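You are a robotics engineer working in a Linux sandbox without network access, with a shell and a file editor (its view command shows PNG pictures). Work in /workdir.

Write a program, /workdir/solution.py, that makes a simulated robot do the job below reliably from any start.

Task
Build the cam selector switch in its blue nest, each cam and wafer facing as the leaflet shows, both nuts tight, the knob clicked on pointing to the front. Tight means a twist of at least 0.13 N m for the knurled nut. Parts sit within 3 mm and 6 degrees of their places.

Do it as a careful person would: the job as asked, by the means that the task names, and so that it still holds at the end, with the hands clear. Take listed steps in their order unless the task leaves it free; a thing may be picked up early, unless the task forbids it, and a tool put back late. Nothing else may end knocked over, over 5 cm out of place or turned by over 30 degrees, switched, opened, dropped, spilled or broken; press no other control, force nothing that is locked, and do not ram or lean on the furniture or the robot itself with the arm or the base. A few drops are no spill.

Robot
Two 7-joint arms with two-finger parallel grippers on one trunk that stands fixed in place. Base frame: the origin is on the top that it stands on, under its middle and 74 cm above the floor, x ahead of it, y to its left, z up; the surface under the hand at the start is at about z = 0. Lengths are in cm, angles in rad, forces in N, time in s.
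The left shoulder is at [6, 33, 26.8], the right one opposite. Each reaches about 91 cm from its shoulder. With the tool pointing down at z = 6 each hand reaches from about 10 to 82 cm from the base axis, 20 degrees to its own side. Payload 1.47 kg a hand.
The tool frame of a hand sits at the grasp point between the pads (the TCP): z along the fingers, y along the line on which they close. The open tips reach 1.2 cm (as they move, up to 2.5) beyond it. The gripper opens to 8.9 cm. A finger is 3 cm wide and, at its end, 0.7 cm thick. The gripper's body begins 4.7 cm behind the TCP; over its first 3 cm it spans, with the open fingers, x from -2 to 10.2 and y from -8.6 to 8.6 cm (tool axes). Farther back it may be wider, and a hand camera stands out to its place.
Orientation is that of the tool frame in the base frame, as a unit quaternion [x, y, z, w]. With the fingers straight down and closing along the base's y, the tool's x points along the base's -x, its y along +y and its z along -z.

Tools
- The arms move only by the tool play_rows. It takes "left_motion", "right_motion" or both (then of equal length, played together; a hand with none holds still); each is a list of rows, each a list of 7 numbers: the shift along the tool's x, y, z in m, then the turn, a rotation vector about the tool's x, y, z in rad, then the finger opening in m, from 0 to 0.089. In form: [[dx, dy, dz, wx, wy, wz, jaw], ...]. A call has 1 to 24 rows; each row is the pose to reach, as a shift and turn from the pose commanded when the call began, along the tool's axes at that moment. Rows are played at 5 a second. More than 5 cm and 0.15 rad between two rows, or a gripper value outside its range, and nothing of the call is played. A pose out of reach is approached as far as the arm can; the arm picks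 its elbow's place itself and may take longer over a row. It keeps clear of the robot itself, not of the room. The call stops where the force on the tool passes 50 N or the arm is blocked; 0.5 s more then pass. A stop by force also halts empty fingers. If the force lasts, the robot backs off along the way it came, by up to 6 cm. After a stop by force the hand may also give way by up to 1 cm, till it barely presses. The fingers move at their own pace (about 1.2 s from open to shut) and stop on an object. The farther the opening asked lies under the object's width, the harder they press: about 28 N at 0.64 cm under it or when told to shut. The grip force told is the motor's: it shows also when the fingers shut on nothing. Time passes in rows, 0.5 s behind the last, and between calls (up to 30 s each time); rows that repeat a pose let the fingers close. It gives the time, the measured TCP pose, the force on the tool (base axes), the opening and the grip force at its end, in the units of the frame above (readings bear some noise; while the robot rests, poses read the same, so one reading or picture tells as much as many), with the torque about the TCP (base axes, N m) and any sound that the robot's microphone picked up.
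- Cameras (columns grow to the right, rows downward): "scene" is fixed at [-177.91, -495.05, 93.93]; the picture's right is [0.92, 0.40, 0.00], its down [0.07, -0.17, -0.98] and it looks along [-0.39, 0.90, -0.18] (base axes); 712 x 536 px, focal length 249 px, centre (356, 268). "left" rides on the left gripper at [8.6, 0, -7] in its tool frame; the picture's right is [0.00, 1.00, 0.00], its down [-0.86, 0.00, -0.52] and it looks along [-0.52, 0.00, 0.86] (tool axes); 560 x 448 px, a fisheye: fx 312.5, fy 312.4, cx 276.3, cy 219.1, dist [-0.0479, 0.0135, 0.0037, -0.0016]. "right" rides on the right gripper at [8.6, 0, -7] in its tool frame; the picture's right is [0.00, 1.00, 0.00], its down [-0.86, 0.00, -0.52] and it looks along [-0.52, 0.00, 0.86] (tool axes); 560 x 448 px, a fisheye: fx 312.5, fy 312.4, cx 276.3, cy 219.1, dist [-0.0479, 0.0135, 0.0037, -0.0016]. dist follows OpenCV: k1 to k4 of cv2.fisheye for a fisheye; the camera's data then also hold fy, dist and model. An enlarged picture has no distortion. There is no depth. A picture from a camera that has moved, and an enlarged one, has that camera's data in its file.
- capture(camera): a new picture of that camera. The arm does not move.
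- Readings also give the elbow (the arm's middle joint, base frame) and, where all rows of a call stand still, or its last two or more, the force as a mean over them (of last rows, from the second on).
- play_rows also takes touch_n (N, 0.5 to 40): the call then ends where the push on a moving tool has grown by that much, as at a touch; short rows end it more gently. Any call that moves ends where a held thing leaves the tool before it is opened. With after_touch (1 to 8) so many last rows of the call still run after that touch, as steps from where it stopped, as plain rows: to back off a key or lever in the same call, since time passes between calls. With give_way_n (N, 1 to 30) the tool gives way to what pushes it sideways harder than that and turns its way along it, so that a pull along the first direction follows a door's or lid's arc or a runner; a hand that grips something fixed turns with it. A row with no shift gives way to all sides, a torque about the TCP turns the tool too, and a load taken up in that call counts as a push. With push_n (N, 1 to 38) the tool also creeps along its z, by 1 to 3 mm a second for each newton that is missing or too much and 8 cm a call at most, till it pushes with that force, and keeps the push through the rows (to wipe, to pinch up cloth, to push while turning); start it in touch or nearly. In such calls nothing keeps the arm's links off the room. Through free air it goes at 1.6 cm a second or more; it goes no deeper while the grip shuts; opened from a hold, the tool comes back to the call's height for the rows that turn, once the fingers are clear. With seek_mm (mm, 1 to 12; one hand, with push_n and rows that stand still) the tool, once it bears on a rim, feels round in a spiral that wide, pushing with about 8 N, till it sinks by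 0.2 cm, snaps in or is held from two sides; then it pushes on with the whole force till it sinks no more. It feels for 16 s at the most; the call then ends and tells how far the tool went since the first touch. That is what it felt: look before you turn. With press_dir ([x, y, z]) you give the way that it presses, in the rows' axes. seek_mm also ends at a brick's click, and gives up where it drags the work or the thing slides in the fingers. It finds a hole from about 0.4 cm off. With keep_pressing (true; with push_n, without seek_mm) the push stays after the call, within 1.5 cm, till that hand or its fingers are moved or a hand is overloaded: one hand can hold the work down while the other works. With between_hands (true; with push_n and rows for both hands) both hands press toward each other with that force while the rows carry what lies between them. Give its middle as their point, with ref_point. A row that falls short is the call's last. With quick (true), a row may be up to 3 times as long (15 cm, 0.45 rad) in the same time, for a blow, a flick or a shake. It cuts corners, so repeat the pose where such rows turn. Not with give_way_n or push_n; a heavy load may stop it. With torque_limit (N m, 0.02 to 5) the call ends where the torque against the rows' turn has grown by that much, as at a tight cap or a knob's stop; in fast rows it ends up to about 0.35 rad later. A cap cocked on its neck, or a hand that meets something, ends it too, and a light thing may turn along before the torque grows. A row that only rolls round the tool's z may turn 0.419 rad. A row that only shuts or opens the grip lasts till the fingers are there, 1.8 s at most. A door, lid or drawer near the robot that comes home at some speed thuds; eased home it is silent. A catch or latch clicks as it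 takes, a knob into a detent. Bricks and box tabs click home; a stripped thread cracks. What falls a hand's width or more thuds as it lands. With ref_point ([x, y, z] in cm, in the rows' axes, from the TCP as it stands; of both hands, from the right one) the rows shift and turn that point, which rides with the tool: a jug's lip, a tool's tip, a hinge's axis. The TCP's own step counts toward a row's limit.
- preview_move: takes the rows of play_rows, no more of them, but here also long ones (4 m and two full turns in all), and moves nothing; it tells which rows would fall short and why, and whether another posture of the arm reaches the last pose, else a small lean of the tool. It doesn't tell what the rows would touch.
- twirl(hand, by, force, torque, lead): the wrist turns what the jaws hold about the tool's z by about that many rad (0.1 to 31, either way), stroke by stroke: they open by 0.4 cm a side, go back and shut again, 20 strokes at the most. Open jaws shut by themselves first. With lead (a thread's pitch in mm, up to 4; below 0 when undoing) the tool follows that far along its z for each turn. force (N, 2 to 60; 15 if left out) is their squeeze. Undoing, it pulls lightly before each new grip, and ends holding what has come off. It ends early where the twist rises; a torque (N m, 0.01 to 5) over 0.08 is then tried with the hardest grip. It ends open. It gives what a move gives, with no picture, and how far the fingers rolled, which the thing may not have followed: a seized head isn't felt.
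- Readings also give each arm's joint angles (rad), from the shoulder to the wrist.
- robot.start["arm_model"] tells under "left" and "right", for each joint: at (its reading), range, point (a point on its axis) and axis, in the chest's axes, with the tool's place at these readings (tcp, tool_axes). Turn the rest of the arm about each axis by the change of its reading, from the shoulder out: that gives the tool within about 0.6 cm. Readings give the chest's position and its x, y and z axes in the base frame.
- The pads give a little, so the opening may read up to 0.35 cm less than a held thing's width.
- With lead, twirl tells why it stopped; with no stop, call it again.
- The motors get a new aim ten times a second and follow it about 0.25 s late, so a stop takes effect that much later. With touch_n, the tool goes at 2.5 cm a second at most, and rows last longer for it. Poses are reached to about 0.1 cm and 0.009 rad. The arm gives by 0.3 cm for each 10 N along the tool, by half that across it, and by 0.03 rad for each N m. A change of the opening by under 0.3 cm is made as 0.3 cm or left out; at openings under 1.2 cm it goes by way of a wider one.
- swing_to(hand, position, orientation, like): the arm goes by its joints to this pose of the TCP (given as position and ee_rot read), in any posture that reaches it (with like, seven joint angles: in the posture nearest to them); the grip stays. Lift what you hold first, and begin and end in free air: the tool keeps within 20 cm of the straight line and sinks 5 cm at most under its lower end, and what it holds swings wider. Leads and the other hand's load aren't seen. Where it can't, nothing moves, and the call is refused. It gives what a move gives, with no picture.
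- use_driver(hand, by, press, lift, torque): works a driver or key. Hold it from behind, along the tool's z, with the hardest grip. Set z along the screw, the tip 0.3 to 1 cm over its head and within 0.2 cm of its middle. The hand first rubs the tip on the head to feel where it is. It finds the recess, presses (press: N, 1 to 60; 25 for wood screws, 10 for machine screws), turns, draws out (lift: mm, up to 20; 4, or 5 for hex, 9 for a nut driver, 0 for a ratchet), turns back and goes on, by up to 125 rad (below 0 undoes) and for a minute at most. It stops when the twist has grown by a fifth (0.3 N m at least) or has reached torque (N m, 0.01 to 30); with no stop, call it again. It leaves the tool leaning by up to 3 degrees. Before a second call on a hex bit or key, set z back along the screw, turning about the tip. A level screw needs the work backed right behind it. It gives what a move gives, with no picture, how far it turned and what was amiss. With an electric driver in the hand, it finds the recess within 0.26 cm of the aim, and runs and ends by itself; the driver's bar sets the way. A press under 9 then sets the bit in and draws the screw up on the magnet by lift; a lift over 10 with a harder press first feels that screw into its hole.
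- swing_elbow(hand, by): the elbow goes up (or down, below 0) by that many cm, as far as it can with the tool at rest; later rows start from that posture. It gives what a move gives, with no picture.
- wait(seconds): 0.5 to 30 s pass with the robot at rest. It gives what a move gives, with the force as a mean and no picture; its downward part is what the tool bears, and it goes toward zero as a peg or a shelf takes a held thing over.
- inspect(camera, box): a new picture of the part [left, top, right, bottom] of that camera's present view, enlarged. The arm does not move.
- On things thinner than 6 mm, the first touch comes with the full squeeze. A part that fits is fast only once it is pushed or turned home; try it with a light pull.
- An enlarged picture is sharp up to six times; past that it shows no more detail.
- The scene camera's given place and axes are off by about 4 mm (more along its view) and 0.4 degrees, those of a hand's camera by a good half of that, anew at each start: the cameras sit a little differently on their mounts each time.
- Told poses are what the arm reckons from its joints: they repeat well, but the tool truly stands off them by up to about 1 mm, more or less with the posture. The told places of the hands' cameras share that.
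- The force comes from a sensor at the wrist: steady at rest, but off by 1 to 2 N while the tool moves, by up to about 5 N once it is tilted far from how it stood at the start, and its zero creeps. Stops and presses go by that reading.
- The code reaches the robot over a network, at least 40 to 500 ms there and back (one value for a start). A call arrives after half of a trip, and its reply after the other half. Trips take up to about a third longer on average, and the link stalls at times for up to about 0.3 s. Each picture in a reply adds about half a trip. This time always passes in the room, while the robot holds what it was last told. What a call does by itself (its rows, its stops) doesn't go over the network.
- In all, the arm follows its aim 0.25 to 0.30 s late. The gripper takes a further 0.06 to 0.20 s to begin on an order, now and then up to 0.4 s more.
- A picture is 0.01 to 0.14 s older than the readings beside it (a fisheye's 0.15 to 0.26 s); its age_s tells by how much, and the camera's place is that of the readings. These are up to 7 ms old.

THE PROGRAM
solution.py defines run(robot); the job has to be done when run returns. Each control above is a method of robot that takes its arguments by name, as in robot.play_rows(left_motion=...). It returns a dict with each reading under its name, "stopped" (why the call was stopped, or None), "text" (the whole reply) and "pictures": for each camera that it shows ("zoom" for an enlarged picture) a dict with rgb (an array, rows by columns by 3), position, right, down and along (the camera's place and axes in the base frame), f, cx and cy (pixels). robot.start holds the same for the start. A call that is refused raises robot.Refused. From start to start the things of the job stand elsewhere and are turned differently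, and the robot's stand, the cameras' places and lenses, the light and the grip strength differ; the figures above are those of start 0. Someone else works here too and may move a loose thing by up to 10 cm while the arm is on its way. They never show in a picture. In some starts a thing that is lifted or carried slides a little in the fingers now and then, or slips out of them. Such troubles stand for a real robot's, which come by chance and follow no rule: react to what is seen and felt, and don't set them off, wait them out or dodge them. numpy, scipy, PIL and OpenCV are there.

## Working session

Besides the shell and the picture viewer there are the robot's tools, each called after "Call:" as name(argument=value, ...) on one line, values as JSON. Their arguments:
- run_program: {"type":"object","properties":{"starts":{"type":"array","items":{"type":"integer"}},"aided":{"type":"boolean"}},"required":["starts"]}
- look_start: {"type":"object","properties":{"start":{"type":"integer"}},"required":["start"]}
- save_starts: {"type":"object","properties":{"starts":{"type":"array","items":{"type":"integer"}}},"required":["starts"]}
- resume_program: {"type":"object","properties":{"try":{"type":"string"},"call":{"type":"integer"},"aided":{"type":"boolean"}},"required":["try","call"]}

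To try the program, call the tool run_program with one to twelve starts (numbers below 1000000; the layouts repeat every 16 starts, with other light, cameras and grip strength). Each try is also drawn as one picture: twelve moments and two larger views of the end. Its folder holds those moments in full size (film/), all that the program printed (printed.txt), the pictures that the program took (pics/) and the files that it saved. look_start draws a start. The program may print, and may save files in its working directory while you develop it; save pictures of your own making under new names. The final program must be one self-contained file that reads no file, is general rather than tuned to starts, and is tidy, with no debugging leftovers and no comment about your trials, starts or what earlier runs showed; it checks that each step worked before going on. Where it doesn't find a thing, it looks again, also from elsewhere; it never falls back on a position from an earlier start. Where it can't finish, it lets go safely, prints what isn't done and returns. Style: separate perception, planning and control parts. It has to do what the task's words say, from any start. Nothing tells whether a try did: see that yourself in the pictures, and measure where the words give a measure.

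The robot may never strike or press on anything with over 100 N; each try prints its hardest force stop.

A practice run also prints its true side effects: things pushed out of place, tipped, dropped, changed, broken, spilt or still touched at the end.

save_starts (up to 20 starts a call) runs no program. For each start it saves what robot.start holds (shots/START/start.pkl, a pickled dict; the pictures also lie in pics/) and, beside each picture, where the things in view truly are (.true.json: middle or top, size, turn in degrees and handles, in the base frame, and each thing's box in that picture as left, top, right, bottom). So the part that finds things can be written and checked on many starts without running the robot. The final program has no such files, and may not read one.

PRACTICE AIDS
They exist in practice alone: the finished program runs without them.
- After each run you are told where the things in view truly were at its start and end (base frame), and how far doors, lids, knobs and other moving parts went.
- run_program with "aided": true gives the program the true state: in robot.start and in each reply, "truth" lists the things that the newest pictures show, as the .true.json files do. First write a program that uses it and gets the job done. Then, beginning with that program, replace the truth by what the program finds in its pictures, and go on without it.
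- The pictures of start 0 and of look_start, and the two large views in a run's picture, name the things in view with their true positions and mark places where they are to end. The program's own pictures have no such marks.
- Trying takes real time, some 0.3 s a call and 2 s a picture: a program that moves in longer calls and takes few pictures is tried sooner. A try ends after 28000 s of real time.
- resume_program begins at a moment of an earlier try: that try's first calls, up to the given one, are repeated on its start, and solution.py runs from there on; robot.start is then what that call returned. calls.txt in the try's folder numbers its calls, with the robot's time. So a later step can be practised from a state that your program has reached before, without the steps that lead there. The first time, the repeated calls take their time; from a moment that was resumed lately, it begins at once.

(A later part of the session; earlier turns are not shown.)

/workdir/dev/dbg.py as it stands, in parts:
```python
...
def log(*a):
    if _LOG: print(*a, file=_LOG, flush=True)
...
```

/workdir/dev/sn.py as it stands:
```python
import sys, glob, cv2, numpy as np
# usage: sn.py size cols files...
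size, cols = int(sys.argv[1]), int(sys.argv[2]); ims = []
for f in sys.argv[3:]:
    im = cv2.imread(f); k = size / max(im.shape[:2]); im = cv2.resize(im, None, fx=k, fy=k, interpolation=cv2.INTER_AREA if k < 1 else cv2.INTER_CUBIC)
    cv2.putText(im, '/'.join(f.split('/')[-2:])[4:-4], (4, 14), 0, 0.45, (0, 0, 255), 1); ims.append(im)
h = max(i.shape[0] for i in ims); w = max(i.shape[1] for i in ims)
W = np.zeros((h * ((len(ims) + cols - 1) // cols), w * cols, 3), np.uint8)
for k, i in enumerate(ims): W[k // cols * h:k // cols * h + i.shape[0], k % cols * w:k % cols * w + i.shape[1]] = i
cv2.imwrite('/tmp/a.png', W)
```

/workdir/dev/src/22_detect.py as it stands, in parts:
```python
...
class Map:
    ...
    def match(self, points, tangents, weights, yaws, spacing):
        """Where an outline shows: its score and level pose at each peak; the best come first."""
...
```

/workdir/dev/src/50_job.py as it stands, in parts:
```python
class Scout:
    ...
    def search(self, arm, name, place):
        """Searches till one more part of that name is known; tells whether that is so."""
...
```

Call:
run_program(starts=[104,105,106,107,108,109], aided=true)

```text
start 104: the program ran to its end; ended at 2440 s after 1462 calls; force stops 0; side effects: none; picture: runs/051_start104/film.png
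truly, at the start (base frame, cm): oven thermostat middle [10.0, -17.9, 5.1], turned 17.0 degrees; red switch cam middle [16.8, -39.0, 0.5], turned -55.0 degrees; contact wafer middle [13.8, 4.6, 0.5], turned -73.0 degrees; yellow switch cam middle [32.9, -40.9, 0.5], turned -22.0 degrees; contact wafer middle [28.5, 6.1, 0.5], turned -130.0 degrees; blue switch cam middle [22.2, -49.8, 0.5], turned -123.0 degrees; contact wafer middle [15.9, 15.2, 0.5], turned 163.0 degrees; green switch cam middle [35.0, -46.0, 0.5], turned 97.0 degrees; contact wafer middle [34.9, 19.9, 0.5], turned -119.0 degrees; selector front plate middle [38.1, -54.3, 0.7], turned -42.0 degrees; knurled nut middle [25.2, -29.0, 0.6], turned -153.0 degrees; knurled nut middle [33.3, -35.7, 0.6], turned -118.0 degrees; selector knob middle [25.4, -56.4, 1.0], turned -107.0 degrees; selector switch leaflet middle [51.8, -12.8, 13.3], turned -104.0 degrees
truly, at the end (base frame, cm): oven thermostat middle [25.7, -18.0, 6.3], turned -92.0 degrees; contact wafer middle [25.0, -17.9, 4.6], turned -92.0 degrees; contact wafer middle [25.0, -18.0, 7.9], turned -92.0 degrees; contact wafer middle [25.0, -18.0, 5.7], turned -92.0 degrees; contact wafer middle [25.0, -17.9, 6.8], turned -92.0 degrees; selector front plate middle [25.4, -18.0, 9.2], turned 88.0 degrees; knurled nut middle [25.6, -14.7, 9.3], turned -82.0 degrees; knurled nut middle [25.4, -21.3, 9.3], turned -172.0 degrees; selector knob middle [25.5, -18.0, 11.1], turned -92.0 degrees
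42.422 -43.542   0.569] tilt 0
DBG slipped wafer [18.900 4.420 6.040 | yaw 173.68 tilt 5.69 -0.77] t 744
Trying again: the wafer slipped out of the fingers.
DBG found wafer [17.958  8.109  0.563] tilt 0
DBG slipped blue cam [25.540 -17.850 15.730 | yaw -148.05 tilt 9.38 5.77] t 852
DBG tilted blue switch cam [23.8, -19.5, 6.8] 180
Trying again: the blue cam is not at its seat.
DBG found blue cam [ 23.796 -19.558   6.841] tilt 180
Trying again: the right arm did not get to the blue cam.
DBG found blue cam [23.043  0.439  0.577] tilt 180
DBG found blue cam [22.219  2.331  1.032] tilt 90
DBG found blue cam [22.757  2.66   0.594] tilt 0
DBG slipped wafer [33.770 13.690 5.930 | yaw -113.99 tilt 0.00 0.00] t 1251
Trying again: the wafer slipped out of the fingers.
DBG found wafer [34.039 18.035  0.581] tilt 1
DBG slipped green cam [25.640 -17.780 15.910 | yaw -117.68 tilt 2.79 4.90] t 1348
DBG tilted green switch cam [26.8, -19.7, 7.9] 180
Trying again: the green cam is not at its seat.
DBG found green cam [ 26.802 -19.716   7.917] tilt 180
DBG found green cam [ 29.832 -42.532   1.012] tilt 90
DBG found green cam [ 30.108 -44.019   0.554] tilt 0
DBG slipped wafer [31.930 3.030 5.950 | yaw 123.69 tilt -0.05 -0.10] t 1585
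Trying again: the wafer slipped out of the fingers.
DBG found wafer [32.555  6.011  0.591] tilt 0
DBG slipped plate [28.790 -27.480 15.460 | yaw -123.38 tilt 0.05 -0.10] t 1672
Trying again: the plate slipped out of the fingers.
DBG found plate [ 29.638 -29.794   0.81 ] tilt 0
Trying again: the plate could not be lined up.
DBG slipped nut [24.680 -21.200 15.620 | yaw -142.55 tilt 0.00 0.00] t 1798
Trying again: the nut slipped out of the fingers.
DBG found nut [ 23.991 -26.339   0.597] tilt 179
Trying again: the nut is out of reach.
DBG found nut [ 23.983 -26.346   0.589] tilt 179
Trying again: the nut did not come between the fingers.
DBG found nut [ 23.981 -26.343   0.588] tilt 178
DBG slipped nut [28.240 -33.790 6.670 | yaw -118.29 tilt -6.07 -12.24] t 2083
Trying again: the nut slipped out of the fingers.
DBG found nut [ 30.777 -30.456   0.572] tilt 178
DBG found nut [ 40.786 -43.546   1.046] tilt 89
DBG found nut [ 40.448 -44.463   0.515] tilt 1
DBG caught nut 0.99 [0. 0.]
DBG caught nut 1.10 [-0.09  0.  ]
DBG caught nut 0.99 [0.09 0.  ]
DBG caught nut 0.99 [0.    0.063]
DBG caught nut 1.06 [ 0.    -0.063]
DBG caught nut 1.07 [0. 0.]
DBG caught nut 1.19 [-0.16  0.  ]
DBG high carry knob
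DBG pressed [-8.6 -8.1 29.2] True
The switch is built.

start 105: the program ran to its end; ended at 4612 s after 2075 calls; force stops 0; side effects: none; picture: runs/051_start105/film.png
truly, at the start (base frame, cm): oven thermostat middle [11.4, -8.5, 5.1], turned 171.0 degrees; red switch cam middle [12.9, -19.9, 0.5], turned -64.0 degrees; contact wafer middle [18.1, 23.8, 0.5], turned -100.0 degrees; yellow switch cam middle [26.9, -39.2, 0.5], turned -42.0 degrees; contact wafer middle [44.2, 26.5, 0.5], turned -45.0 degrees; blue switch cam middle [21.4, -22.4, 0.5], turned -140.0 degrees; contact wafer middle [21.5, 39.3, 0.5], turned -68.0 degrees; green switch cam middle [32.7, -28.8, 0.5], turned 59.0 degrees; contact wafer middle [33.7, 41.3, 0.5], turned -78.0 degrees; selector front plate middle [30.3, -23.4, 1.7], turned -56.0 degrees; knurled nut middle [34.6, -12.4, 0.6], turned -96.0 degrees; selector knob middle [32.9, -45.2, 1.0], turned -142.0 degrees; selector switch leaflet middle [48.4, -8.2, 13.3], turned -86.0 degrees
truly, at the end (base frame, cm): oven thermostat middle [30.7, -3.0, 6.3], turned -90.0 degrees; red switch cam middle [30.2, -2.9, 4.6], turned -180.0 degrees; contact wafer middle [18.1, 23.8, 0.5], turned -100.0 degrees; yellow switch cam middle [28.4, -22.3, 2.1], turned -48.0 degrees; contact wafer middle [30.0, -2.9, 4.6], turned 90.0 degrees; blue switch cam middle [21.4, -22.4, 0.5], turned -140.0 degrees; contact wafer middle [21.5, 39.3, 0.5], turned -68.0 degrees; green switch cam middle [32.7, -28.8, 0.5], turned 59.0 degrees; contact wafer middle [33.7, 41.3, 0.5], turned -78.0 degrees; selector front plate middle [30.2, -23.4, 1.7], turned -55.0 degrees; knurled nut middle [34.6, -12.4, 0.6], turned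 -96.0 degrees; selector knob middle [32.9, -45.2, 1.0], turned -142.0 degrees
Trying again: the left arm did not get to the nest.
DBG slipped red cam [22.200 10.430 6.250 | yaw -130.50 tilt 10.95 12.79] t 213
Trying again: the red cam slipped out of the fingers.
DBG found red cam [19.877  6.827  0.996] tilt 90
DBG found red cam [36.02  21.447  0.553] tilt 0
DBG slipped wafer [28.880 9.260 15.540 | yaw 113.83 tilt -0.10 0.06] t 419
Trying again: the wafer slipped out of the fingers.
DBG found wafer [31.44  10.958  0.58 ] tilt 1
Trying again: the wafer is not where it was seen.
DBG found wafer [28.63  19.124  0.545] tilt 0
DBG tilted contact wafer [30.0, -2.9, 4.6] 180
DBG slipped yellow cam [28.950 -17.980 10.320 | yaw -154.80 tilt 10.52 4.69] t 556
Trying again: the yellow cam slipped out of the fingers.
Trying again: the nut is not where it was seen.
Trying again: the yellow cam is not where it was seen.
Trying again: the nut is not where it was seen.
Trying again: the yellow cam did not come between the fingers.
Not finished: no yellow cam was found. Still to go on: yellow cam, wafer, blue cam, wafer, green cam, wafer, plate, nut, nut, knob.

start 106: the program ran to its end; ended at 2218 s after 989 calls; force stops 0; side effects: none; picture: runs/051_start106/film.png
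truly, at the start (base frame, cm): oven thermostat middle [8.7, 15.8, 5.1], turned 163.0 degrees; red switch cam middle [11.1, -2.3, 0.5], turned -75.0 degrees; contact wafer middle [20.9, 38.6, 0.5], turned -102.0 degrees; yellow switch cam middle [17.9, -16.7, 0.5], turned -117.0 degrees; contact wafer middle [34.5, 38.7, 0.5], turned 156.0 degrees; blue switch cam middle [25.2, -8.7, 0.5], turned -139.0 degrees; contact wafer middle [18.0, 55.3, 0.5], turned -100.0 degrees; green switch cam middle [43.2, -9.4, 0.5], turned 79.0 degrees; contact wafer middle [40.6, 60.2, 0.5], turned 94.0 degrees; selector front plate middle [41.8, 24.4, 0.7], turned -158.0 degrees; knurled nut middle [40.6, 9.3, 0.6], turned -54.0 degrees; knurled nut middle [35.8, 5.6, 0.6], turned -118.0 degrees; selector knob middle [29.1, -25.2, 1.0], turned -30.0 degrees; selector switch leaflet middle [60.7, 19.3, 13.3], turned -90.0 degrees
truly, at the end (base frame, cm): oven thermostat middle [30.7, 17.0, 6.3], turned -89.0 degrees; contact wafer middle [20.9, 38.6, 0.5], turned -102.0 degrees; yellow switch cam middle [30.5, 17.4, 5.7], turned 91.0 degrees; contact wafer middle [30.0, 17.0, 4.6], turned -89.0 degrees; blue switch cam middle [30.9, 17.1, 6.7], turned 1.0 degrees; contact wafer middle [30.0, 17.1, 5.7], turned -89.0 degrees; green switch cam middle [49.2, 16.6, 1.0], turned 91.0 degrees; contact wafer middle [30.1, 17.1, 6.8], turned -89.0 degrees; selector front plate middle [41.8, 24.4, 0.7], turned -158.0 degrees; knurled nut middle [40.6, 9.3, 0.6], turned -54.0 degrees; knurled nut middle [35.8, 5.6, 0.6], turned -118.0 degrees; selector knob middle [29.1, -25.2, 1.0], turned -30.0 degrees
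ilt 0.48 5.73] t 828
Trying again: the wafer slipped out of the fingers.
DBG found wafer [25.933 41.574  1.226] tilt 14
DBG slipped blue cam [28.900 9.000 15.760 | yaw -73.42 tilt 0.05 -0.32] t 949
Trying again: the blue cam slipped out of the fingers.
DBG found blue cam [21.596 12.45   0.575] tilt 180
DBG slipped blue cam [22.440 10.250 9.350 | yaw -135.33 tilt 1.31 1.03] t 1027
Trying again: the blue cam slipped out of the fingers.
DBG found blue cam [19.537 14.52   1.058] tilt 90
DBG found blue cam [26.932 -7.53   0.551] tilt 0
DBG slipped wafer [34.520 35.250 5.870 | yaw -163.56 tilt -0.03 0.23] t 1234
Trying again: the wafer slipped out of the fingers.
DBG found wafer [35.106 37.955  0.543] tilt 0
DBG slipped green cam [31.170 15.590 15.740 | yaw -129.07 tilt -0.16 -0.20] t 1349
Trying again: the green cam slipped out of the fingers.
DBG found blue cam [27.355 16.726  3.472] tilt 70
DBG found green cam [49.264 16.546  1.001] tilt 90
Trying again: the green cam is out of reach.
DBG found green cam [49.256 16.534  0.966] tilt 90
Trying again: the green cam is out of reach.
DBG found green cam [49.258 16.544  1.024] tilt 90
Trying again: the green cam is out of reach.
DBG found green cam [49.264 16.553  0.97 ] tilt 90
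Trying again: the green cam is out of reach.
DBG found green cam [49.259 16.538  0.983] tilt 90
Trying again: the green cam is out of reach.
DBG found green cam [49.26  16.547  0.989] tilt 90
Trying again: the green cam is out of reach.
DBG found green cam [49.264 16.523  0.94 ] tilt 90
Trying again: the green cam is out of reach.
DBG found green cam [49.266 16.538  0.974] tilt 90
Trying again: the green cam is out of reach.
DBG found green cam [49.261 16.53   0.97 ] tilt 90
Trying again: the green cam is out of reach.
DBG found green cam [49.261 16.546  0.98 ] tilt 90
Trying again: the green cam is out of reach.
DBG found green cam [49.265 16.529  0.965] tilt 90
Trying again: the green cam is out of reach.
DBG found green cam [49.271 16.544  0.942] tilt 90
Trying again: the green cam is out of reach.
DBG found green cam [49.257 16.544  1.005] tilt 90
Trying again: the green cam is out of reach.
DBG found green cam [49.272 16.552  1.004] tilt 90
Trying again: the green cam is out of reach.
DBG found green cam [49.256 16.543  0.991] tilt 90
Trying again: the green cam is out of reach.
DBG found green cam [49.26  16.547  0.988] tilt 90
Not finished: the green cam could not be built in. Still to go on: green cam, wafer, plate, nut, nut, knob.

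start 107: the program ran to its end; ended at 1562 s after 678 calls; force stops 0; side effects: none; picture: runs/051_start107/film.png
truly, at the start (base frame, cm): oven thermostat middle [21.1, 3.9, 5.1], turned 52.0 degrees; red switch cam middle [19.9, -35.6, 0.5], turned -77.0 degrees; contact wafer middle [21.1, 18.8, 0.5], turned -72.0 degrees; yellow switch cam middle [37.3, -47.8, 0.5], turned -5.0 degrees; contact wafer middle [38.6, 9.6, 0.5], turned -93.0 degrees; blue switch cam middle [32.0, -50.6, 0.5], turned 60.0 degrees; contact wafer middle [21.3, 32.1, 0.5], turned -21.0 degrees; green switch cam middle [27.1, -39.8, 0.5], turned 92.0 degrees; contact wafer middle [33.8, 23.3, 0.5], turned -93.0 degrees; selector front plate middle [14.5, -17.2, 0.7], turned -85.0 degrees; knurled nut middle [34.8, -25.2, 0.6], turned 81.0 degrees; knurled nut middle [39.6, -22.4, 0.6], turned -123.0 degrees; selector knob middle [27.8, -57.3, 1.0], turned 79.0 degrees; selector switch leaflet middle [57.3, -0.9, 13.3], turned -99.0 degrees
truly, at the end (base frame, cm): oven thermostat middle [30.7, -13.0, 6.3], turned -90.0 degrees; red switch cam middle [30.1, -13.1, 4.6], turned -179.0 degrees; contact wafer middle [30.0, -13.1, 5.7], turned -90.0 degrees; yellow switch cam middle [30.5, -12.7, 5.7], turned 90.0 degrees; contact wafer middle [30.0, -13.1, 4.6], turned -90.0 degrees; blue switch cam middle [29.3, -18.3, 1.7], turned -72.0 degrees; contact wafer middle [21.3, 32.1, 0.5], turned -21.0 degrees; green switch cam middle [27.1, -39.8, 0.5], turned 92.0 degrees; contact wafer middle [33.8, 23.3, 0.5], turned -93.0 degrees; selector front plate middle [14.5, -17.2, 0.7], turned -85.0 degrees; knurled nut middle [34.8, -25.2, 0.6], turned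 81.0 degrees; knurled nut middle [39.6, -22.4, 0.6], turned -123.0 degrees; selector knob middle [27.8, -57.3, 1.0], turned 79.0 degrees
DBG slipped base [25.600 -4.150 13.950 | yaw 155.29 tilt -0.34 0.07] t 153
Trying again: the base slipped out of the fingers.
DBG found base [27.511 -2.156  5.184] tilt 0
DBG slipped red cam [33.670 -36.120 6.270 | yaw 171.23 tilt 31.99 -5.31] t 263
Trying again: the red cam slipped out of the fingers.
DBG found red cam [ 30.956 -37.193   1.024] tilt 90
DBG found red cam [ 27.359 -46.167   0.564] tilt 0
DBG slipped wafer [34.100 -3.670 15.480 | yaw -91.70 tilt 0.00 0.16] t 457
Trying again: the wafer slipped out of the fingers.
DBG found wafer [33.845 -2.257  0.56 ] tilt 0
Trying again: the yellow cam is not where it was seen.
DBG found yellow cam [ 37.426 -55.83    0.598] tilt 0
DBG slipped yellow cam [36.100 -49.010 5.920 | yaw 29.07 tilt 0.08 0.14] t 596
Trying again: the yellow cam slipped out of the fingers.
DBG found yellow cam [ 37.549 -52.864   1.016] tilt 90
DBG found yellow cam [ 34.368 -39.473   0.556] tilt 0
DBG slipped wafer [23.460 11.990 6.130 | yaw 104.31 tilt 1.44 -5.61] t 765
Trying again: the wafer slipped out of the fingers.
DBG found wafer [21.952 14.889  0.565] tilt 1
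DBG slipped blue cam [30.760 -23.030 15.790 | yaw -108.96 tilt -0.25 -0.04] t 889
Trying again: the blue cam slipped out of the fingers.
DBG found blue cam [ 29.281 -18.4     1.755] tilt 0
Trying again: the blue cam needs another grasp.
Trying again: the blue cam is out of reach.
DBG found blue cam [ 29.201 -18.364   1.744] tilt 1
Trying again: the blue cam needs another grasp.
Trying again: the blue cam is out of reach.
DBG found blue cam [ 29.212 -18.362   1.766] tilt 0
Trying again: the blue cam needs another grasp.
Trying again: the blue cam is out of reach.
DBG found blue cam [ 29.197 -18.368   1.75 ] tilt 0
Trying again: the blue cam needs another grasp.
Trying again: the blue cam is out of reach.
DBG found blue cam [ 29.218 -18.36    1.751] tilt 0
Trying again: the blue cam needs another grasp.
Trying again: the blue cam is out of reach.
DBG found blue cam [ 29.202 -18.361   1.745] tilt 1
Trying again: the blue cam needs another grasp.
Trying again: the blue cam is out of reach.
DBG found blue cam [ 29.204 -18.364   1.755] tilt 0
Trying again: the blue cam needs another grasp.
Trying again: the blue cam is out of reach.
DBG found blue cam [ 29.216 -18.367   1.77 ] tilt 1
Trying again: the blue cam needs another grasp.
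Not finished: the blue cam could not be built in. Still to go on: blue cam, wafer, green cam, wafer, plate, nut, nut, knob.

start 108: the program ran to its end; ended at 2139 s after 1201 calls; force stops 0; side effects: none; picture: runs/051_start108/film.png
truly, at the start (base frame, cm): oven thermostat middle [18.0, -1.3, 5.1], turned 17.0 degrees; red switch cam middle [29.0, -21.6, 0.5], turned -104.0 degrees; contact wafer middle [21.3, 22.2, 0.5], turned -99.0 degrees; yellow switch cam middle [29.3, -39.9, 0.5], turned 19.0 degrees; contact wafer middle [36.3, 16.1, 0.5], turned 40.0 degrees; blue switch cam middle [18.4, -38.6, 0.5], turned -94.0 degrees; contact wafer middle [22.1, 40.1, 0.5], turned 7.0 degrees; green switch cam middle [29.3, -32.6, 0.5], turned -7.0 degrees; contact wafer middle [33.4, 35.0, 0.5], turned -112.0 degrees; selector front plate middle [15.1, -19.1, 0.7], turned 144.0 degrees; knurled nut middle [39.5, -9.4, 0.6], turned -20.0 degrees; knurled nut middle [37.9, -17.0, 0.6], turned -75.0 degrees; selector knob middle [33.4, -46.4, 1.0], turned -115.0 degrees; selector switch leaflet middle [58.2, -10.0, 13.3], turned -96.0 degrees
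truly, at the end (base frame, cm): oven thermostat middle [30.7, -3.0, 6.3], turned -90.0 degrees; contact wafer middle [30.0, -3.0, 6.8], turned -90.0 degrees; contact wafer middle [30.0, -2.9, 4.6], turned -90.0 degrees; contact wafer middle [30.0, -3.0, 7.9], turned -90.0 degrees; selector front plate middle [30.5, -3.0, 9.2], turned 90.0 degrees; knurled nut middle [29.7, -1.3, 9.3], turned -100.0 degrees; knurled nut middle [37.5, -21.1, 0.6], turned -77.0 degrees
DBG slipped base [23.350 -2.040 13.900 | yaw 123.54 tilt 0.26 -0.01] t 130
Trying again: the base slipped out of the fingers.
DBG found base [20.097 -2.372  5.163] tilt 0
DBG slipped red cam [29.450 -14.680 10.070 | yaw 138.53 tilt -0.04 -0.11] t 218
Trying again: the red cam slipped out of the fingers.
DBG found red cam [ 28.987 -12.066   0.607] tilt 180
DBG found red cam [ 36.342 -35.469   1.033] tilt 90
DBG found red cam [ 36.238 -35.602   0.585] tilt 0
DBG slipped wafer [33.120 6.230 15.230 | yaw 151.65 tilt -0.17 -0.19] t 474
Trying again: the wafer slipped out of the fingers.
DBG found wafer [33.497  6.024  0.569] tilt 0
DBG slipped yellow cam [30.460 -6.600 15.820 | yaw -127.33 tilt 3.60 4.59] t 564
Trying again: the yellow cam slipped out of the fingers.
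DBG found yellow cam [ 25.43  -32.146   0.536] tilt 1
Trying again: the wafer is not where it was seen.
DBG found wafer [11.995 21.888  0.625] tilt 0
DBG slipped wafer [31.570 9.020 15.510 | yaw -96.81 tilt -0.02 -0.32] t 781
Trying again: the wafer slipped out of the fingers.
DBG found wafer [30.369  9.562  0.552] tilt 0
DBG slipped blue cam [30.800 -39.200 6.270 | yaw 156.56 tilt 29.63 -12.97] t 880
Trying again: the blue cam slipped out of the fingers.
DBG found blue cam [ 27.574 -38.06    0.996] tilt 90
DBG found blue cam [ 31.746 -38.523   0.546] tilt 0
DBG slipped wafer [29.930 21.800 6.110 | yaw 82.97 tilt -3.24 -27.04] t 1030
Trying again: the wafer slipped out of the fingers.
DBG found wafer [25.883 22.485  0.56 ] tilt 0
DBG slipped green cam [30.360 -14.030 14.100 | yaw 150.53 tilt 9.94 -5.68] t 1134
Trying again: the green cam slipped out of the fingers.
DBG found green cam [ 20.223 -11.724   0.544] tilt 180
DBG found green cam [ 32.94  -33.572   0.995] tilt 91
DBG found green cam [ 34.639 -24.484   0.552] tilt 0
DBG slipped wafer [30.000 43.230 6.080 | yaw -172.86 tilt 22.13 2.51] t 1367
Trying again: the wafer slipped out of the fingers.
DBG found wafer [26.452 41.443  0.544] tilt 0
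DBG slipped plate [17.970 -16.210 10.330 | yaw -142.26 tilt 9.03 7.06] t 1453
Trying again: the plate slipped out of the fingers.
DBG found plate [ 16.289 -17.196   0.767] tilt 1
DBG slipped nut [31.050 -0.140 15.750 | yaw 94.62 tilt -0.33 0.15] t 1545
Trying again: the nut slipped out of the fingers.
DBG found nut [29.722 -1.319  9.354] tilt 179
Not finished: the nut could not be built in. Still to go on: nut, nut, knob.

start 109: the program ran to its end; ended at 2113 s after 1122 calls; force stops 0; side effects: none; picture: runs/051_start109/film.png
truly, at the start (base frame, cm): oven thermostat middle [31.4, 13.9, 5.1], turned 33.0 degrees; red switch cam middle [19.1, -28.0, 0.5], turned -40.0 degrees; contact wafer middle [10.2, 15.2, 0.5], turned -114.0 degrees; yellow switch cam middle [37.8, -24.8, 0.5], turned -6.0 degrees; contact wafer middle [34.5, 26.0, 0.5], turned -129.0 degrees; blue switch cam middle [16.6, -36.1, 0.5], turned -95.0 degrees; contact wafer middle [24.3, 41.8, 0.5], turned 64.0 degrees; green switch cam middle [31.3, -22.3, 0.5], turned 54.0 degrees; contact wafer middle [39.7, 38.3, 0.5], turned 118.0 degrees; selector front plate middle [18.6, -7.3, 0.7], turned 14.0 degrees; knurled nut middle [37.6, -13.7, 0.6], turned 58.0 degrees; knurled nut middle [42.7, -14.7, 0.6], turned -77.0 degrees; selector knob middle [28.5, -44.4, 1.0], turned 122.0 degrees; selector switch leaflet middle [59.7, 2.0, 13.3], turned -86.0 degrees
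truly, at the end (base frame, cm): oven thermostat middle [30.7, -3.0, 6.3], turned -92.0 degrees; red switch cam middle [30.2, -3.0, 4.6], turned 178.0 degrees; contact wafer middle [30.0, -3.0, 4.6], turned -92.0 degrees; yellow switch cam middle [30.5, -2.7, 5.7], turned 88.0 degrees; contact wafer middle [30.0, -3.0, 5.7], turned -92.0 degrees; blue switch cam middle [30.9, -3.0, 6.7], turned -2.0 degrees; contact wafer middle [30.0, -3.0, 7.9], turned -92.0 degrees; green switch cam middle [30.5, -3.4, 7.8], turned -91.0 degrees; contact wafer middle [30.0, -3.0, 6.8], turned -92.0 degrees; selector front plate middle [30.5, -3.0, 9.2], turned -92.0 degrees; knurled nut middle [49.1, 1.5, 1.0], turned -154.0 degrees; selector knob middle [28.5, -44.4, 1.0], turned 122.0 degrees
36.360 6.330 | yaw 175.80 tilt 32.44 -2.18] t 720
Trying again: the blue cam slipped out of the fingers.
DBG found blue cam [ 27.794 -37.473   0.557] tilt 0
DBG slipped wafer [37.860 13.470 5.800 | yaw -154.35 tilt -0.20 -0.16] t 821
Trying again: the wafer slipped out of the fingers.
DBG found wafer [38.359 16.097  0.544] tilt 0
DBG slipped green cam [30.560 -6.040 15.640 | yaw 72.02 tilt 0.09 0.07] t 912
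Trying again: the green cam slipped out of the fingers.
DBG found green cam [ 32.6   -13.678   1.005] tilt 90
DBG found green cam [ 34.349 -22.56    0.535] tilt 0
DBG slipped wafer [26.350 25.530 6.200 | yaw -172.85 tilt 11.24 1.16] t 1085
Trying again: the wafer slipped out of the fingers.
DBG found wafer [25.504 29.068  0.563] tilt 0
DBG slipped plate [29.800 -3.250 15.360 | yaw -84.09 tilt 0.00 0.00] t 1188
Trying again: the plate is not at its seat.
DBG found plate [23.932 -5.574  1.705] tilt 11
DBG slipped nut [32.780 -4.060 15.740 | yaw -61.18 tilt 0.02 0.26] t 1281
Trying again: the nut slipped out of the fingers.
DBG found nut [49.086  1.558  0.996] tilt 90
Trying again: the nut is out of reach.
DBG found nut [49.084  1.56   0.968] tilt 89
Trying again: the nut is out of reach.
DBG found nut [49.085  1.556  1.017] tilt 90
Trying again: the nut is out of reach.
DBG found nut [49.085  1.537  0.991] tilt 90
Trying again: the nut is out of reach.
DBG found nut [49.079  1.555  1.008] tilt 90
Trying again: the nut is out of reach.
DBG found nut [49.076  1.547  1.007] tilt 90
Trying again: the nut is out of reach.
DBG found nut [49.088  1.538  1.011] tilt 89
Trying again: the nut is out of reach.
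DBG found nut [49.078  1.54   0.976] tilt 90
Trying again: the nut is out of reach.
DBG found nut [49.083  1.552  0.995] tilt 89
Trying again: the nut is out of reach.
DBG found nut [49.071  1.551  1.01 ] tilt 89
Trying again: the nut is out of reach.
DBG found nut [49.087  1.545  1.011] tilt 90
Trying again: the nut is out of reach.
DBG found nut [49.072  1.536  0.998] tilt 90
Trying again: the nut is out of reach.
DBG found nut [49.083  1.533  0.985] tilt 90
Trying again: the nut is out of reach.
DBG found nut [49.081  1.552  1.009] tilt 89
Trying again: the nut is out of reach.
DBG found nut [49.08   1.545  0.985] tilt 90
Trying again: the nut is out of reach.
DBG found nut [49.095  1.557  0.982] tilt 90
Trying again: the nut is out of reach.
DBG found nut [49.091  1.534  0.997] tilt 89
Not finished: the nut could not be built in. Still to go on: nut, knob.
```

```bash
cd /workdir; for s in 105 106 107 108 109; do ls runs/051_start$s/*.jpg | tail -8 | xargs -n1 basename | tr '\n' ' '; echo; done; grep -v '^     ' runs/051_start108/log.txt | tail -60 | cut -c1-200 | grep -A40 'STATE' | grep -v 'still there' | head -30; grep -c PICK runs/051_start108/log.txt; grep PICK runs/051_start108/log.txt | tail -17 | cut -c1-150
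```

```text
s562_examine.jpg s563_examine.jpg s564_examine.jpg s565_examine.jpg s566_examine.jpg s567_examine.jpg s568_examine.jpg s569_examine.jpg 
s209_examine.jpg s210_examine.jpg s211_around.jpg s212_around.jpg s213_around.jpg s214_examine.jpg s215_examine.jpg s216_examine.jpg 
s121_pick.jpg s122_around.jpg s123_around.jpg s124_around.jpg s125_examine.jpg s126_examine.jpg s127_examine.jpg s128_pick.jpg 
s165_pick.jpg s166_pick.jpg s167_pick.jpg s168_pick.jpg s169_pick.jpg s170_pick.jpg s171_pick.jpg s172_pick.jpg 
s215_examine.jpg s216_examine.jpg s217_around.jpg s218_around.jpg s219_around.jpg s220_examine.jpg s221_examine.jpg s222_examine.jpg 
STATE 12 1545.4
TROUBLE the nut slipped out of the fingers
  spots [] []
  twins [(0.87, 315.0), (0.9, 196.0), (0.9, 196.0), (0.87, 315.0)]
  examined nut [30.521 -2.941 5.524 | yaw -89.98 tilt 0.05 0.03] (6.5, 6.5, 4.5) 3 -> ('[29.716 -1.318 9.894 | yaw 64.31 tilt -0.69 0.07]', array([29.722, -1.319,  9.354]), np.float64(179.308808866752
PICK nut left [38.007 -16.995 -0.003 | yaw 0.00 tilt 0.00 0.00] hold [0.000 0.000 2.850 | yaw 0.00 tilt 0.00 0.00] lean 0.0 cost 1.3
  lying [37.963 -16.979 0.031 | yaw 0.00 tilt 0.00 0.00] share 1.00
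  held share 0.99 change [-0.026 -0.001  0.042 -0.003 -0.004  0.   ]
PICK nut left [37.495 -21.059 0.073 | yaw 0.01 tilt -0.22 0.12] hold [0.000 0.000 2.850 | yaw 0.00 tilt 0.00 0.00] lean 0.0 cost 1.1
  lying [37.556 -21.051 0.031 | yaw 0.01 tilt 0.00 0.00] share 1.00
  held share 0.99 change [-0.061  0.007  0.046 -0.006 -0.004  0.   ]
PICK nut left [37.506 -21.044 0.077 | yaw -0.01 tilt -0.04 -0.05] hold [0.000 0.000 2.850 | yaw 0.00 tilt 0.00 0.00] lean 0.0 cost 1.1
  lying [37.520 -20.999 0.029 | yaw -0.01 tilt 0.00 0.00] share 1.00
  held share 1.00 change [-0.016  0.006  0.04  -0.001 -0.005  0.   ]
PICK nut left [37.493 -21.038 0.069 | yaw -0.15 tilt -0.11 -0.05] hold [0.000 0.000 2.850 | yaw 0.00 tilt 0.00 0.00] lean 0.0 cost 1.1
  lying [37.543 -21.028 0.030 | yaw -0.15 tilt 0.00 0.00] share 1.00
  held share 0.98 change [-0.046  0.009  0.042 -0.005 -0.005 -0.   ]
PICK nut left [37.534 -21.034 0.072 | yaw -0.17 tilt -0.03 -0.08] hold [0.000 0.000 2.850 | yaw 0.00 tilt 0.00 0.00] lean 0.0 cost 1.1
  lying [37.559 -21.032 0.032 | yaw -0.17 tilt 0.00 0.00] share 1.00
  held share 1.00 change [-0.054  0.012  0.028  0.003 -0.007  0.   ]
PICK nut left [37.521 -21.019 0.061 | yaw -0.18 tilt 0.07 0.07] hold [0.000 0.000 2.850 | yaw 0.00 tilt 0.00 0.00] lean 0.0 cost 1.1
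  lying [37.554 -21.008 0.028 | yaw -0.18 tilt 0.00 0.00] share 1.00
  held share 1.00 change [-0.033  0.012  0.057  0.001 -0.005  0.   ]
PICK nut left [37.494 -21.046 0.085 | yaw -0.16 tilt 0.05 0.10] hold [0.000 0.000 2.850 | yaw 0.00 tilt 0.00 0.00] lean 0.0 cost 1.1
  lying [37.547 -21.004 0.032 | yaw -0.16 tilt 0.00 0.00] share 1.00
  held share 0.99 change [-0.046  0.009  0.053  0.002 -0.008  0.   ]
PICK nut left [37.533 -21.029 0.055 | yaw -0.12 tilt -0.12 0.04] hold [0.000 0.000 2.850 | yaw 0.00 tilt 0.00 0.00] lean 0.0 cost 1.1
  lying [37.541 -21.025 0.028 | yaw -0.12 tilt 0.00 0.00] share 1.00
  held share 1.00 change [-0.004  0.008  0.047  0.004 -0.009  0.   ]
PICK nut left [37.544 -21.062 0.065 | yaw -0.09 tilt -0.07 -0.05] hold [0.000 0.000 2.850 | yaw 0.00 tilt 0.00 0.00] lean 0.0 cost 1.1
42
PICK plate left [16.283 -17.201 0.057 | yaw 151.55 tilt 0.48 0.43] hold [-0.000 -0.249 3.103 | yaw 90.00 tilt -0.00 -5.72] lean 0.1 cost 7.2
PICK nut left [39.509 -9.430 -0.009 | yaw 0.00 tilt 0.00 0.00] hold [0.000 0.000 2.850 | yaw 180.00 tilt 0.00 0.00] lean 0.0 cost 2.0
PICK nut left [38.007 -16.995 -0.003 | yaw 0.00 tilt 0.00 0.00] hold [0.000 0.000 2.850 | yaw 0.00 tilt 0.00 0.00] lean 0.0 cost 1.3
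PICK nut left [37.495 -21.059 0.073 | yaw 0.01 tilt -0.22 0.12] hold [0.000 0.000 2.850 | yaw 0.00 tilt 0.00 0.00] lean 0.0 cost 1.1
PICK nut left [37.506 -21.044 0.077 | yaw -0.01 tilt -0.04 -0.05] hold [0.000 0.000 2.850 | yaw 0.00 tilt 0.00 0.00] lean 0.0 cost 1.1
PICK nut left [37.493 -21.038 0.069 | yaw -0.15 tilt -0.11 -0.05] hold [0.000 0.000 2.850 | yaw 0.00 tilt 0.00 0.00] lean 0.0 cost 1.1
PICK nut left [37.534 -21.034 0.072 | yaw -0.17 tilt -0.03 -0.08] hold [0.000 0.000 2.850 | yaw 0.00 tilt 0.00 0.00] lean 0.0 cost 1.1
PICK nut left [37.521 -21.019 0.061 | yaw -0.18 tilt 0.07 0.07] hold [0.000 0.000 2.850 | yaw 0.00 tilt 0.00 0.00] lean 0.0 cost 1.1
PICK nut left [37.494 -21.046 0.085 | yaw -0.16 tilt 0.05 0.10] hold [0.000 0.000 2.850 | yaw 0.00 tilt 0.00 0.00] lean 0.0 cost 1.1
PICK nut left [37.533 -21.029 0.055 | yaw -0.12 tilt -0.12 0.04] hold [0.000 0.000 2.850 | yaw 0.00 tilt 0.00 0.00] lean 0.0 cost 1.1
PICK nut left [37.544 -21.062 0.065 | yaw -0.09 tilt -0.07 -0.05] hold [0.000 0.000 2.850 | yaw 0.00 tilt 0.00 0.00] lean 0.0 cost 1.1
PICK nut left [37.539 -21.003 0.066 | yaw -0.04 tilt -0.27 -0.16] hold [0.000 0.000 2.850 | yaw 0.00 tilt 0.00 0.00] lean 0.0 cost 1.1
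PICK nut left [37.469 -21.046 0.069 | yaw -0.05 tilt -0.13 -0.01] hold [0.000 0.000 2.850 | yaw 0.00 tilt 0.00 0.00] lean 0.0 cost 1.1
PICK nut left [37.483 -21.028 0.081 | yaw -0.06 tilt 0.12 0.01] hold [0.000 0.000 2.850 | yaw 0.00 tilt 0.00 0.00] lean 0.0 cost 1.1
PICK nut left [37.576 -21.018 0.076 | yaw -0.05 tilt 0.04 0.02] hold [0.000 0.000 2.850 | yaw 0.00 tilt 0.00 0.00] lean 0.0 cost 1.1
PICK nut left [37.521 -21.057 0.058 | yaw 0.01 tilt 0.10 -0.03] hold [0.000 0.000 2.850 | yaw 0.00 tilt 0.00 0.00] lean 0.0 cost 1.1
PICK nut left [37.512 -21.008 0.055 | yaw 0.02 tilt -0.05 0.01] hold [0.000 0.000 2.850 | yaw 0.00 tilt 0.00 0.00] lean 0.0 cost 1.1
```

```bash
cd /workdir; python3 - <<'EOF'
import re, glob
import numpy as np
for f in sorted(glob.glob('runs/02[6-9]*/log.txt') + glob.glob('runs/050*/log.txt')):
    L = open(f).read().split('\n'); pick = None
    for i, l in enumerate(L):
        if l.startswith('PICK'): pick = l; shut = None
        m = re.match(r'\s+[lr] t (\S+) \[(\S+) (\S+) (\S+) .* gap (\S+)', l)
        if m and pick and shut is None and float(m[4]) < 12 and 'lying' in ''.join(L[max(0, i - 5):i - 2]) and 'lying' in L[i - 4] : shut = float(m[1])
        if m and 'left the tool' in l:
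            p = re.match(r'PICK (.*) (left|right) \[(\S+) (\S+)', pick)
            print(f[5:-8], p[1], 'from', p[3], p[4], 'stop at', m[2], m[3], m[4], 'dist %.0f' % np.hypot(float(p[3]) - float(m[2]), float(p[4]) - float(m[3])), 'dt', shut and '%.1f' % (float(m[1]) - shut), re.search(r'row \d+', l)[0])
EOF
grep -v '^     ' runs/051_start107/log.txt | tail -22 | cut -c1-220 | grep -v 'still there'; python3 dev/sn.py 400 4 runs/051_start107/s12[5678]*.jpg runs/051_start106/s21[456]*.jpg runs/051_start109/s222*.jpg
```

```text
026_start49 knob from 40.931 -53.667 stop at 34.720 -33.180 6.220 dist 21 dt 29.7 row 11
026_start52 plate from 27.423 -26.205 stop at 28.190 -27.370 8.020 dist 1 dt 3.3 row 1
026_start54 yellow cam from 29.006 -41.081 stop at 26.720 -20.010 9.680 dist 21 dt 6.8 row 17
026_start54 wafer from 24.499 31.514 stop at 24.950 15.840 5.780 dist 16 dt 5.1 row 7
026_start54 plate from 11.361 -5.731 stop at 15.400 -6.470 11.740 dist 4 dt 4.3 row 5
026_start55 wafer from 16.291 3.883 stop at 24.710 -9.350 15.580 dist 16 dt 5.5 row 10
026_start55 wafer from 43.767 18.674 stop at 38.390 3.890 5.970 dist 16 dt 5.1 row 7
026_start56 wafer from 28.831 5.853 stop at 28.790 5.220 5.710 dist 1 dt 2.7 row 1
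026_start56 wafer from 14.211 4.777 stop at 19.450 -5.760 8.680 dist 12 dt 3.6 row 6
026_start57 wafer from 34.082 41.529 stop at 31.680 11.430 7.280 dist 30 dt 4.7 row 13
027_start61 plate from 18.660 -7.261 stop at 20.020 -6.830 14.660 dist 1 dt 3.7 row 5
027_start63 red cam from 17.080 -18.377 stop at 25.000 -22.670 6.070 dist 9 dt 3.3 row 5
027_start63 wafer from 17.603 14.539 stop at 23.140 6.270 12.250 dist 10 dt 3.6 row 6
027_start63 wafer from 32.372 26.099 stop at 31.480 13.420 6.080 dist 13 dt 3.5 row 6
027_start63 wafer from 52.400 27.937 stop at 35.260 10.010 9.160 dist 25 dt 4.7 row 12
027_start63 wafer from 30.005 22.545 stop at 30.530 -2.980 13.020 dist 26 dt 11.5 row 19
027_start64 base from 14.697 -2.622 stop at 23.910 -2.850 13.780 dist 9 dt 7.5 row 24
027_start64 yellow cam from 34.747 -32.344 stop at 31.500 -9.810 15.740 dist 23 dt 5.6 row 16
027_start64 nut from 21.487 -13.025 stop at 23.840 -9.420 14.250 dist 4 dt 3.6 row 6
027_start64 knob from 25.169 -43.470 stop at 30.450 -3.010 15.520 dist 41 dt 23.6 row 2
050_start100 plate from 27.384 -26.172 stop at 28.150 -27.410 11.730 dist 1 dt 2.9 row 2
050_start101 knob from 38.660 -42.310 stop at 30.340 -2.990 14.860 dist 40 dt 39.1 row 4
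050_start103 knob from 35.249 -64.718 stop at 30.390 -17.920 15.470 dist 47 dt 42.3 row 5
050_start96 wafer from 20.311 13.978 stop at 24.660 6.800 15.490 dist 8 dt 4.4 row 8
050_start96 blue cam from 37.514 -28.501 stop at 33.500 -13.770 8.570 dist 15 dt 4.4 row 8
050_start96 knob from 25.162 -43.390 stop at 28.530 -16.430 10.340 dist 27 dt 6.2 row 16
050_start96 knob from 21.874 -25.287 stop at 32.530 -28.550 6.730 dist 11 dt 8.1 row 21
050_start97 yellow cam from 33.716 -43.760 stop at 30.620 -14.750 15.650 dist 29 dt 5.4 row 16
050_start99 knob from 41.386 -49.902 stop at 38.530 -40.160 6.260 dist 10 dt 4.0 row 8
050_start99 knob from 39.827 -44.708 stop at 30.470 -13.050 14.910 dist 33 dt 36.8 row 4
  spots [] [('0.10', '[28.923 -19.695 0.000 | yaw 0.00 tilt 0.00 0.00]')]
  twins [(0.96, 220.0), (0.97, 198.0), (0.74, 98.0), (0.76, 108.0)]
  dot 21.511458837806686
  examined blue cam [28.923 -19.695 1.500 | yaw 0.00 tilt 0.00 0.00] (np.float64(2.2940741857660405), np.float64(2.2940741857660405), 2.0) 3 -> ('[29.105 -18.040 1.222 | yaw -72.77 tilt 0.04 -0.35]', array([ 29.204, -18.
PICK blue cam left [29.105 -18.040 1.222 | yaw -72.77 tilt 0.04 -0.35] hold [1.135 -0.149 3.032 | yaw 172.50 tilt 5.67 -0.75] lean 0.1 cost 13.0
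  lying [29.031 -17.954 0.000 | yaw -69.69 tilt 0.00 0.00] share 0.96
TROUBLE the blue cam needs another grasp
STATE 14 1468.0
TROUBLE the blue cam is out of reach
  spots [] [('0.03', '[23.031 -29.954 0.000 | yaw 0.00 tilt 0.00 0.00]'), ('0.08', '[29.031 -19.704 0.000 | yaw 0.00 tilt 0.00 0.00]')]
  twins [(0.98, 228.0), (0.97, 206.0), (0.75, 111.0), (0.74, 114.0)]
  dot 22.662563386889303
  examined blue cam [29.031 -19.704 1.500 | yaw 0.00 tilt 0.00 0.00] (np.float64(2.2940741857660405), np.float64(2.2940741857660405), 2.0) 3 -> ('[29.113 -18.040 1.239 | yaw -72.44 tilt 0.21 -0.76]', array([ 29.216, -18.
PICK blue cam left [29.113 -18.040 1.239 | yaw -72.44 tilt 0.21 -0.76] hold [1.135 -0.149 3.032 | yaw 172.50 tilt 5.67 -0.75] lean 0.1 cost 13.0
  lying [29.086 -17.948 -0.000 | yaw -71.56 tilt 0.00 0.00] share 1.00
TROUBLE the blue cam needs another grasp
```

View /tmp/a.png

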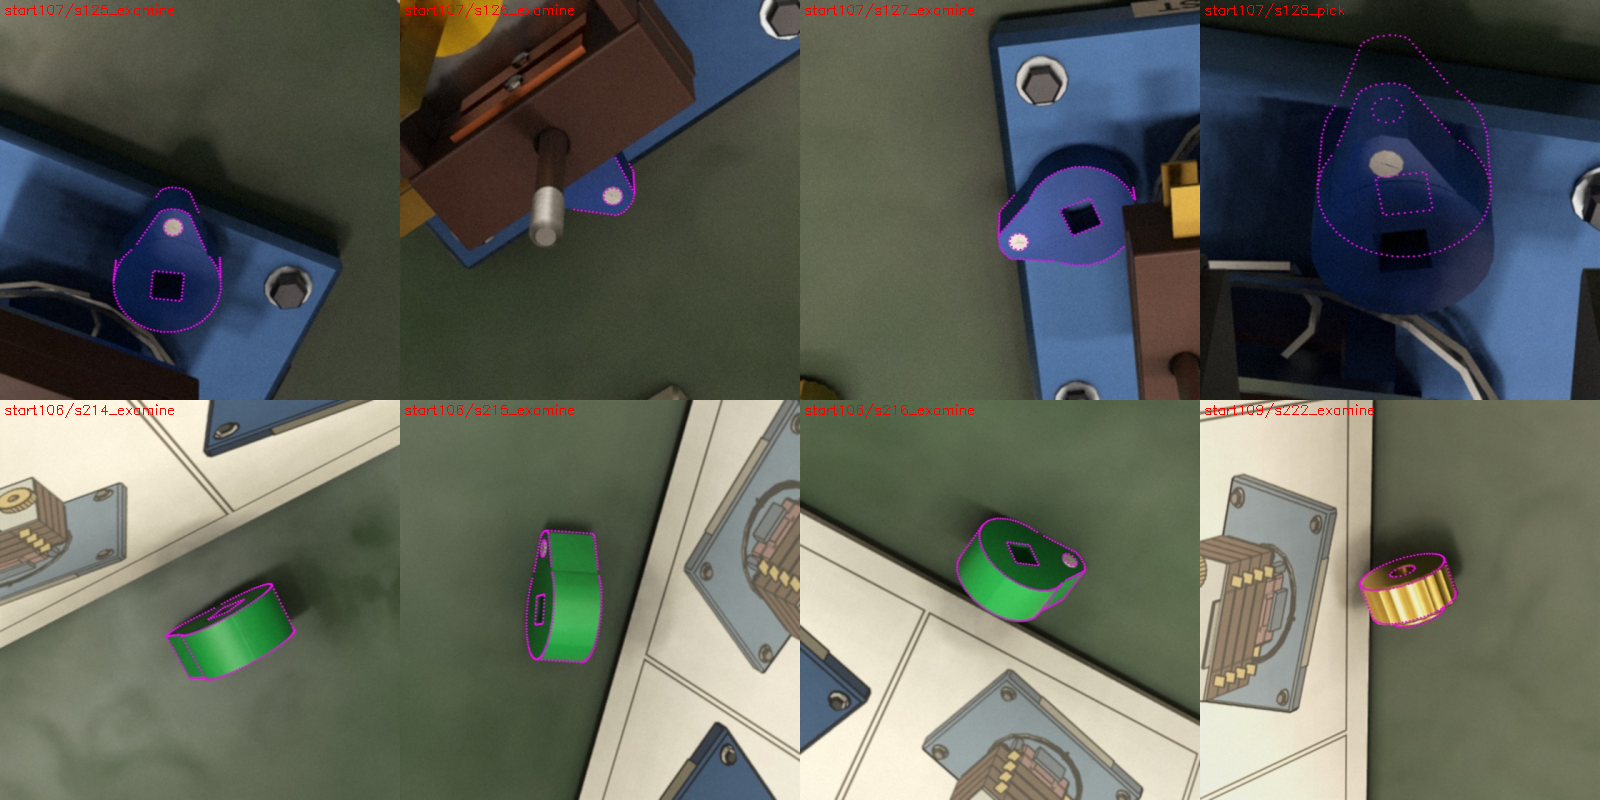

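```bash
cd /workdir; awk '/STATE 4 /,0' runs/051_start105/log.txt | grep -v '^     [lr] t\|swing\|still there\|snap s[0-9]*_around' | sed 's/(np.float64[^)]*), np.float64[^)]*), 2.0)//; s/ | yaw 0.00 tilt 0.00 0.00//g' | cut -c1-260 | head -50; grep -n STATE runs/051_start105/log.txt
```

```text
STATE 4 556.1
TROUBLE the yellow cam slipped out of the fingers
  spots [] [('0.06', '[30.489 -19.441 0.000]'), ('0.07', '[33.239 -10.941 0.000]')]
  twins [(0.64, 81.0), (0.64, 69.0), (0.52, -12.0), (0.53, -0.0)]
     snap s043_examine
     snap s044_examine
     snap s045_examine
  examined yellow cam [30.489 -19.441 1.500]  3 -> False
  twins [(0.51, 10.0), (0.52, -34.0), (0.49, -52.0), (0.5, -55.0)]
     snap s046_examine
     snap s047_examine
     snap s048_examine
  examined yellow cam [33.239 -10.941 1.500]  3 -> False
   candidate yellow cam 0.19 0.72 [16.555 -68.528 0.837 | yaw 23.27 tilt 8.19 18.66]
   candidate nut 0.19 0.56 [16.397 62.458 -0.004]
  spots ['[16.933 -68.236 0.000]'] [('0.18', '[20.000 35.750 0.000]'), ('0.05', '[31.250 4.000 0.000]'), ('0.25', '[32.000 41.500 0.000]'), ('0.05', '[44.000 -30.000 0.000]'), ('0.11', '[59.750 3.250 0.000]')]
  twins [(0.63, 50.0), (0.65, 61.0), (0.61, 49.0), (0.6, 39.0)]
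     snap s057_examine
     snap s058_examine
     snap s059_examine
  examined yellow cam [16.933 -68.236 1.500]  3 -> False
  twins [(0.38, -8.0), (0.37, -3.0), (0.23, -27.0), (0.21, -82.0)]
     snap s060_examine
     snap s061_examine
     snap s062_examine
  examined yellow cam [32.000 41.500 1.500]  3 -> False
  twins [(0.3, -18.0), (0.28, -47.0), (0.31, -68.0), (0.24, -60.0)]
     snap s063_examine
     snap s064_examine
     snap s065_examine
  examined yellow cam [20.000 35.750 1.500]  3 -> False
     no route [-0.033 -0.78  -0.021  2.763 -0.016  1.159 -1.948] [ 0.691  0.149  0.     1.942 -0.     1.051 -0.   ] None
     no route [-0.033 -0.78  -0.021  2.763 -0.016  1.159 -1.948] [ 0.045  0.189  0.687  1.941 -0.137  1.058  0.1  ] None
     no route [-0.033 -0.78  -0.021  2.763 -0.016  1.159 -1.948] [ 1.336  0.189 -0.687  1.941  0.137  1.058 -0.1  ] None
     no route [-0.033 -0.78  -0.021  2.763 -0.016  1.159 -1.948] [ 0.053 -0.047  0.554  2.17   0.029  1.012  2.   ] None
     no route [-0.033 -0.78  -0.021  2.763 -0.016  1.159 -1.948] [ 1.254 -0.05  -0.632  2.17  -0.035  1.012  2.05 ] None
     no route [-0.033 -0.78  -0.021  2.763 -0.016  1.159 -1.948] [-0.691 -0.141  1.267  2.167  0.158  1.022  1.9  ] None
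     no route [ 0.182 -0.044  0.579  2.166  0.028  1.016 -2.044] [ 0.4    0.096  0.229  2.012 -0.025  1.036  0.95 ] None
     no route [ 0.182 -0.044  0.579  2.166  0.028  1.016 -2.044] [-0.324  0.165  0.99   2.01  -0.16   1.046  1.05 ] None
     no route [ 0.182 -0.044  0.579  2.166  0.028  1.016 -2.044] [ 1.388  0.132 -0.797  2.011  0.109  1.041  0.85 ] None
     no route [ 0.182 -0.044  0.579  2.166  0.028  1.016 -2.044] [ 0.401  0.1    0.37   2.012 -0.042  1.037 -0.9  ] None
     no route [ 0.182 -0.044  0.579  2.166  0.028  1.016 -2.044] [-0.23   0.177  1.039  2.009 -0.176  1.049 -0.8  ] None
     no route [ 0.182 -0.044  0.579  2.166  0.028  1.016 -2.044] [ 1.445  0.122 -0.711  2.011  0.092  1.04  -1.   ] None
     no route [-1.367  0.351 -0.042  1.499  0.016  1.293 -0.009] [ 0.789  0.292 -0.     1.751  0.     1.099  0.   ] None
     no route [-1.367  0.351 -0.042  1.499  0.016  1.293 -0.009] [ 0.252  0.348  0.617  1.746 -0.221  1.118  0.15 ] None
     no route [-1.367  0.351 -0.042  1.499  0.016  1.293 -0.009] [ 1.325  0.348 -0.617  1.746  0.221  1.118 -0.15 ] None
     no route [ 0.438  0.11   0.435  2.005 -0.051  1.037 -1.991] [ 0.495  0.103  0.231  2.004 -0.027  1.038  2.05 ] None
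     no route [ 0.438  0.11   0.435  2.005 -0.051  1.037 -1.991] [-0.201  0.171  0.965  2.001 -0.162  1.048  2.15 ] None
     no route [ 0.438  0.11   0.435  2.005 -0.051  1.037 -1.991] [ 1.442  0.136 -0.754  2.002  0.107  1.042  1.95 ] None
     no route [ 0.438  0.11   0.435  2.005 -0.051  1.037 -1.991] [ 0.672  0.239  0.197  1.829 -0.053  1.079 -0.9  ] None
160:STATE 1 213.4
306:STATE 2 419.1
350:STATE 3 466.2
427:STATE 4 556.1
1232:STATE 5 1618.7
1569:STATE 6 2079.1
2312:STATE 7 3116.5
2658:STATE 8 3594.8
```

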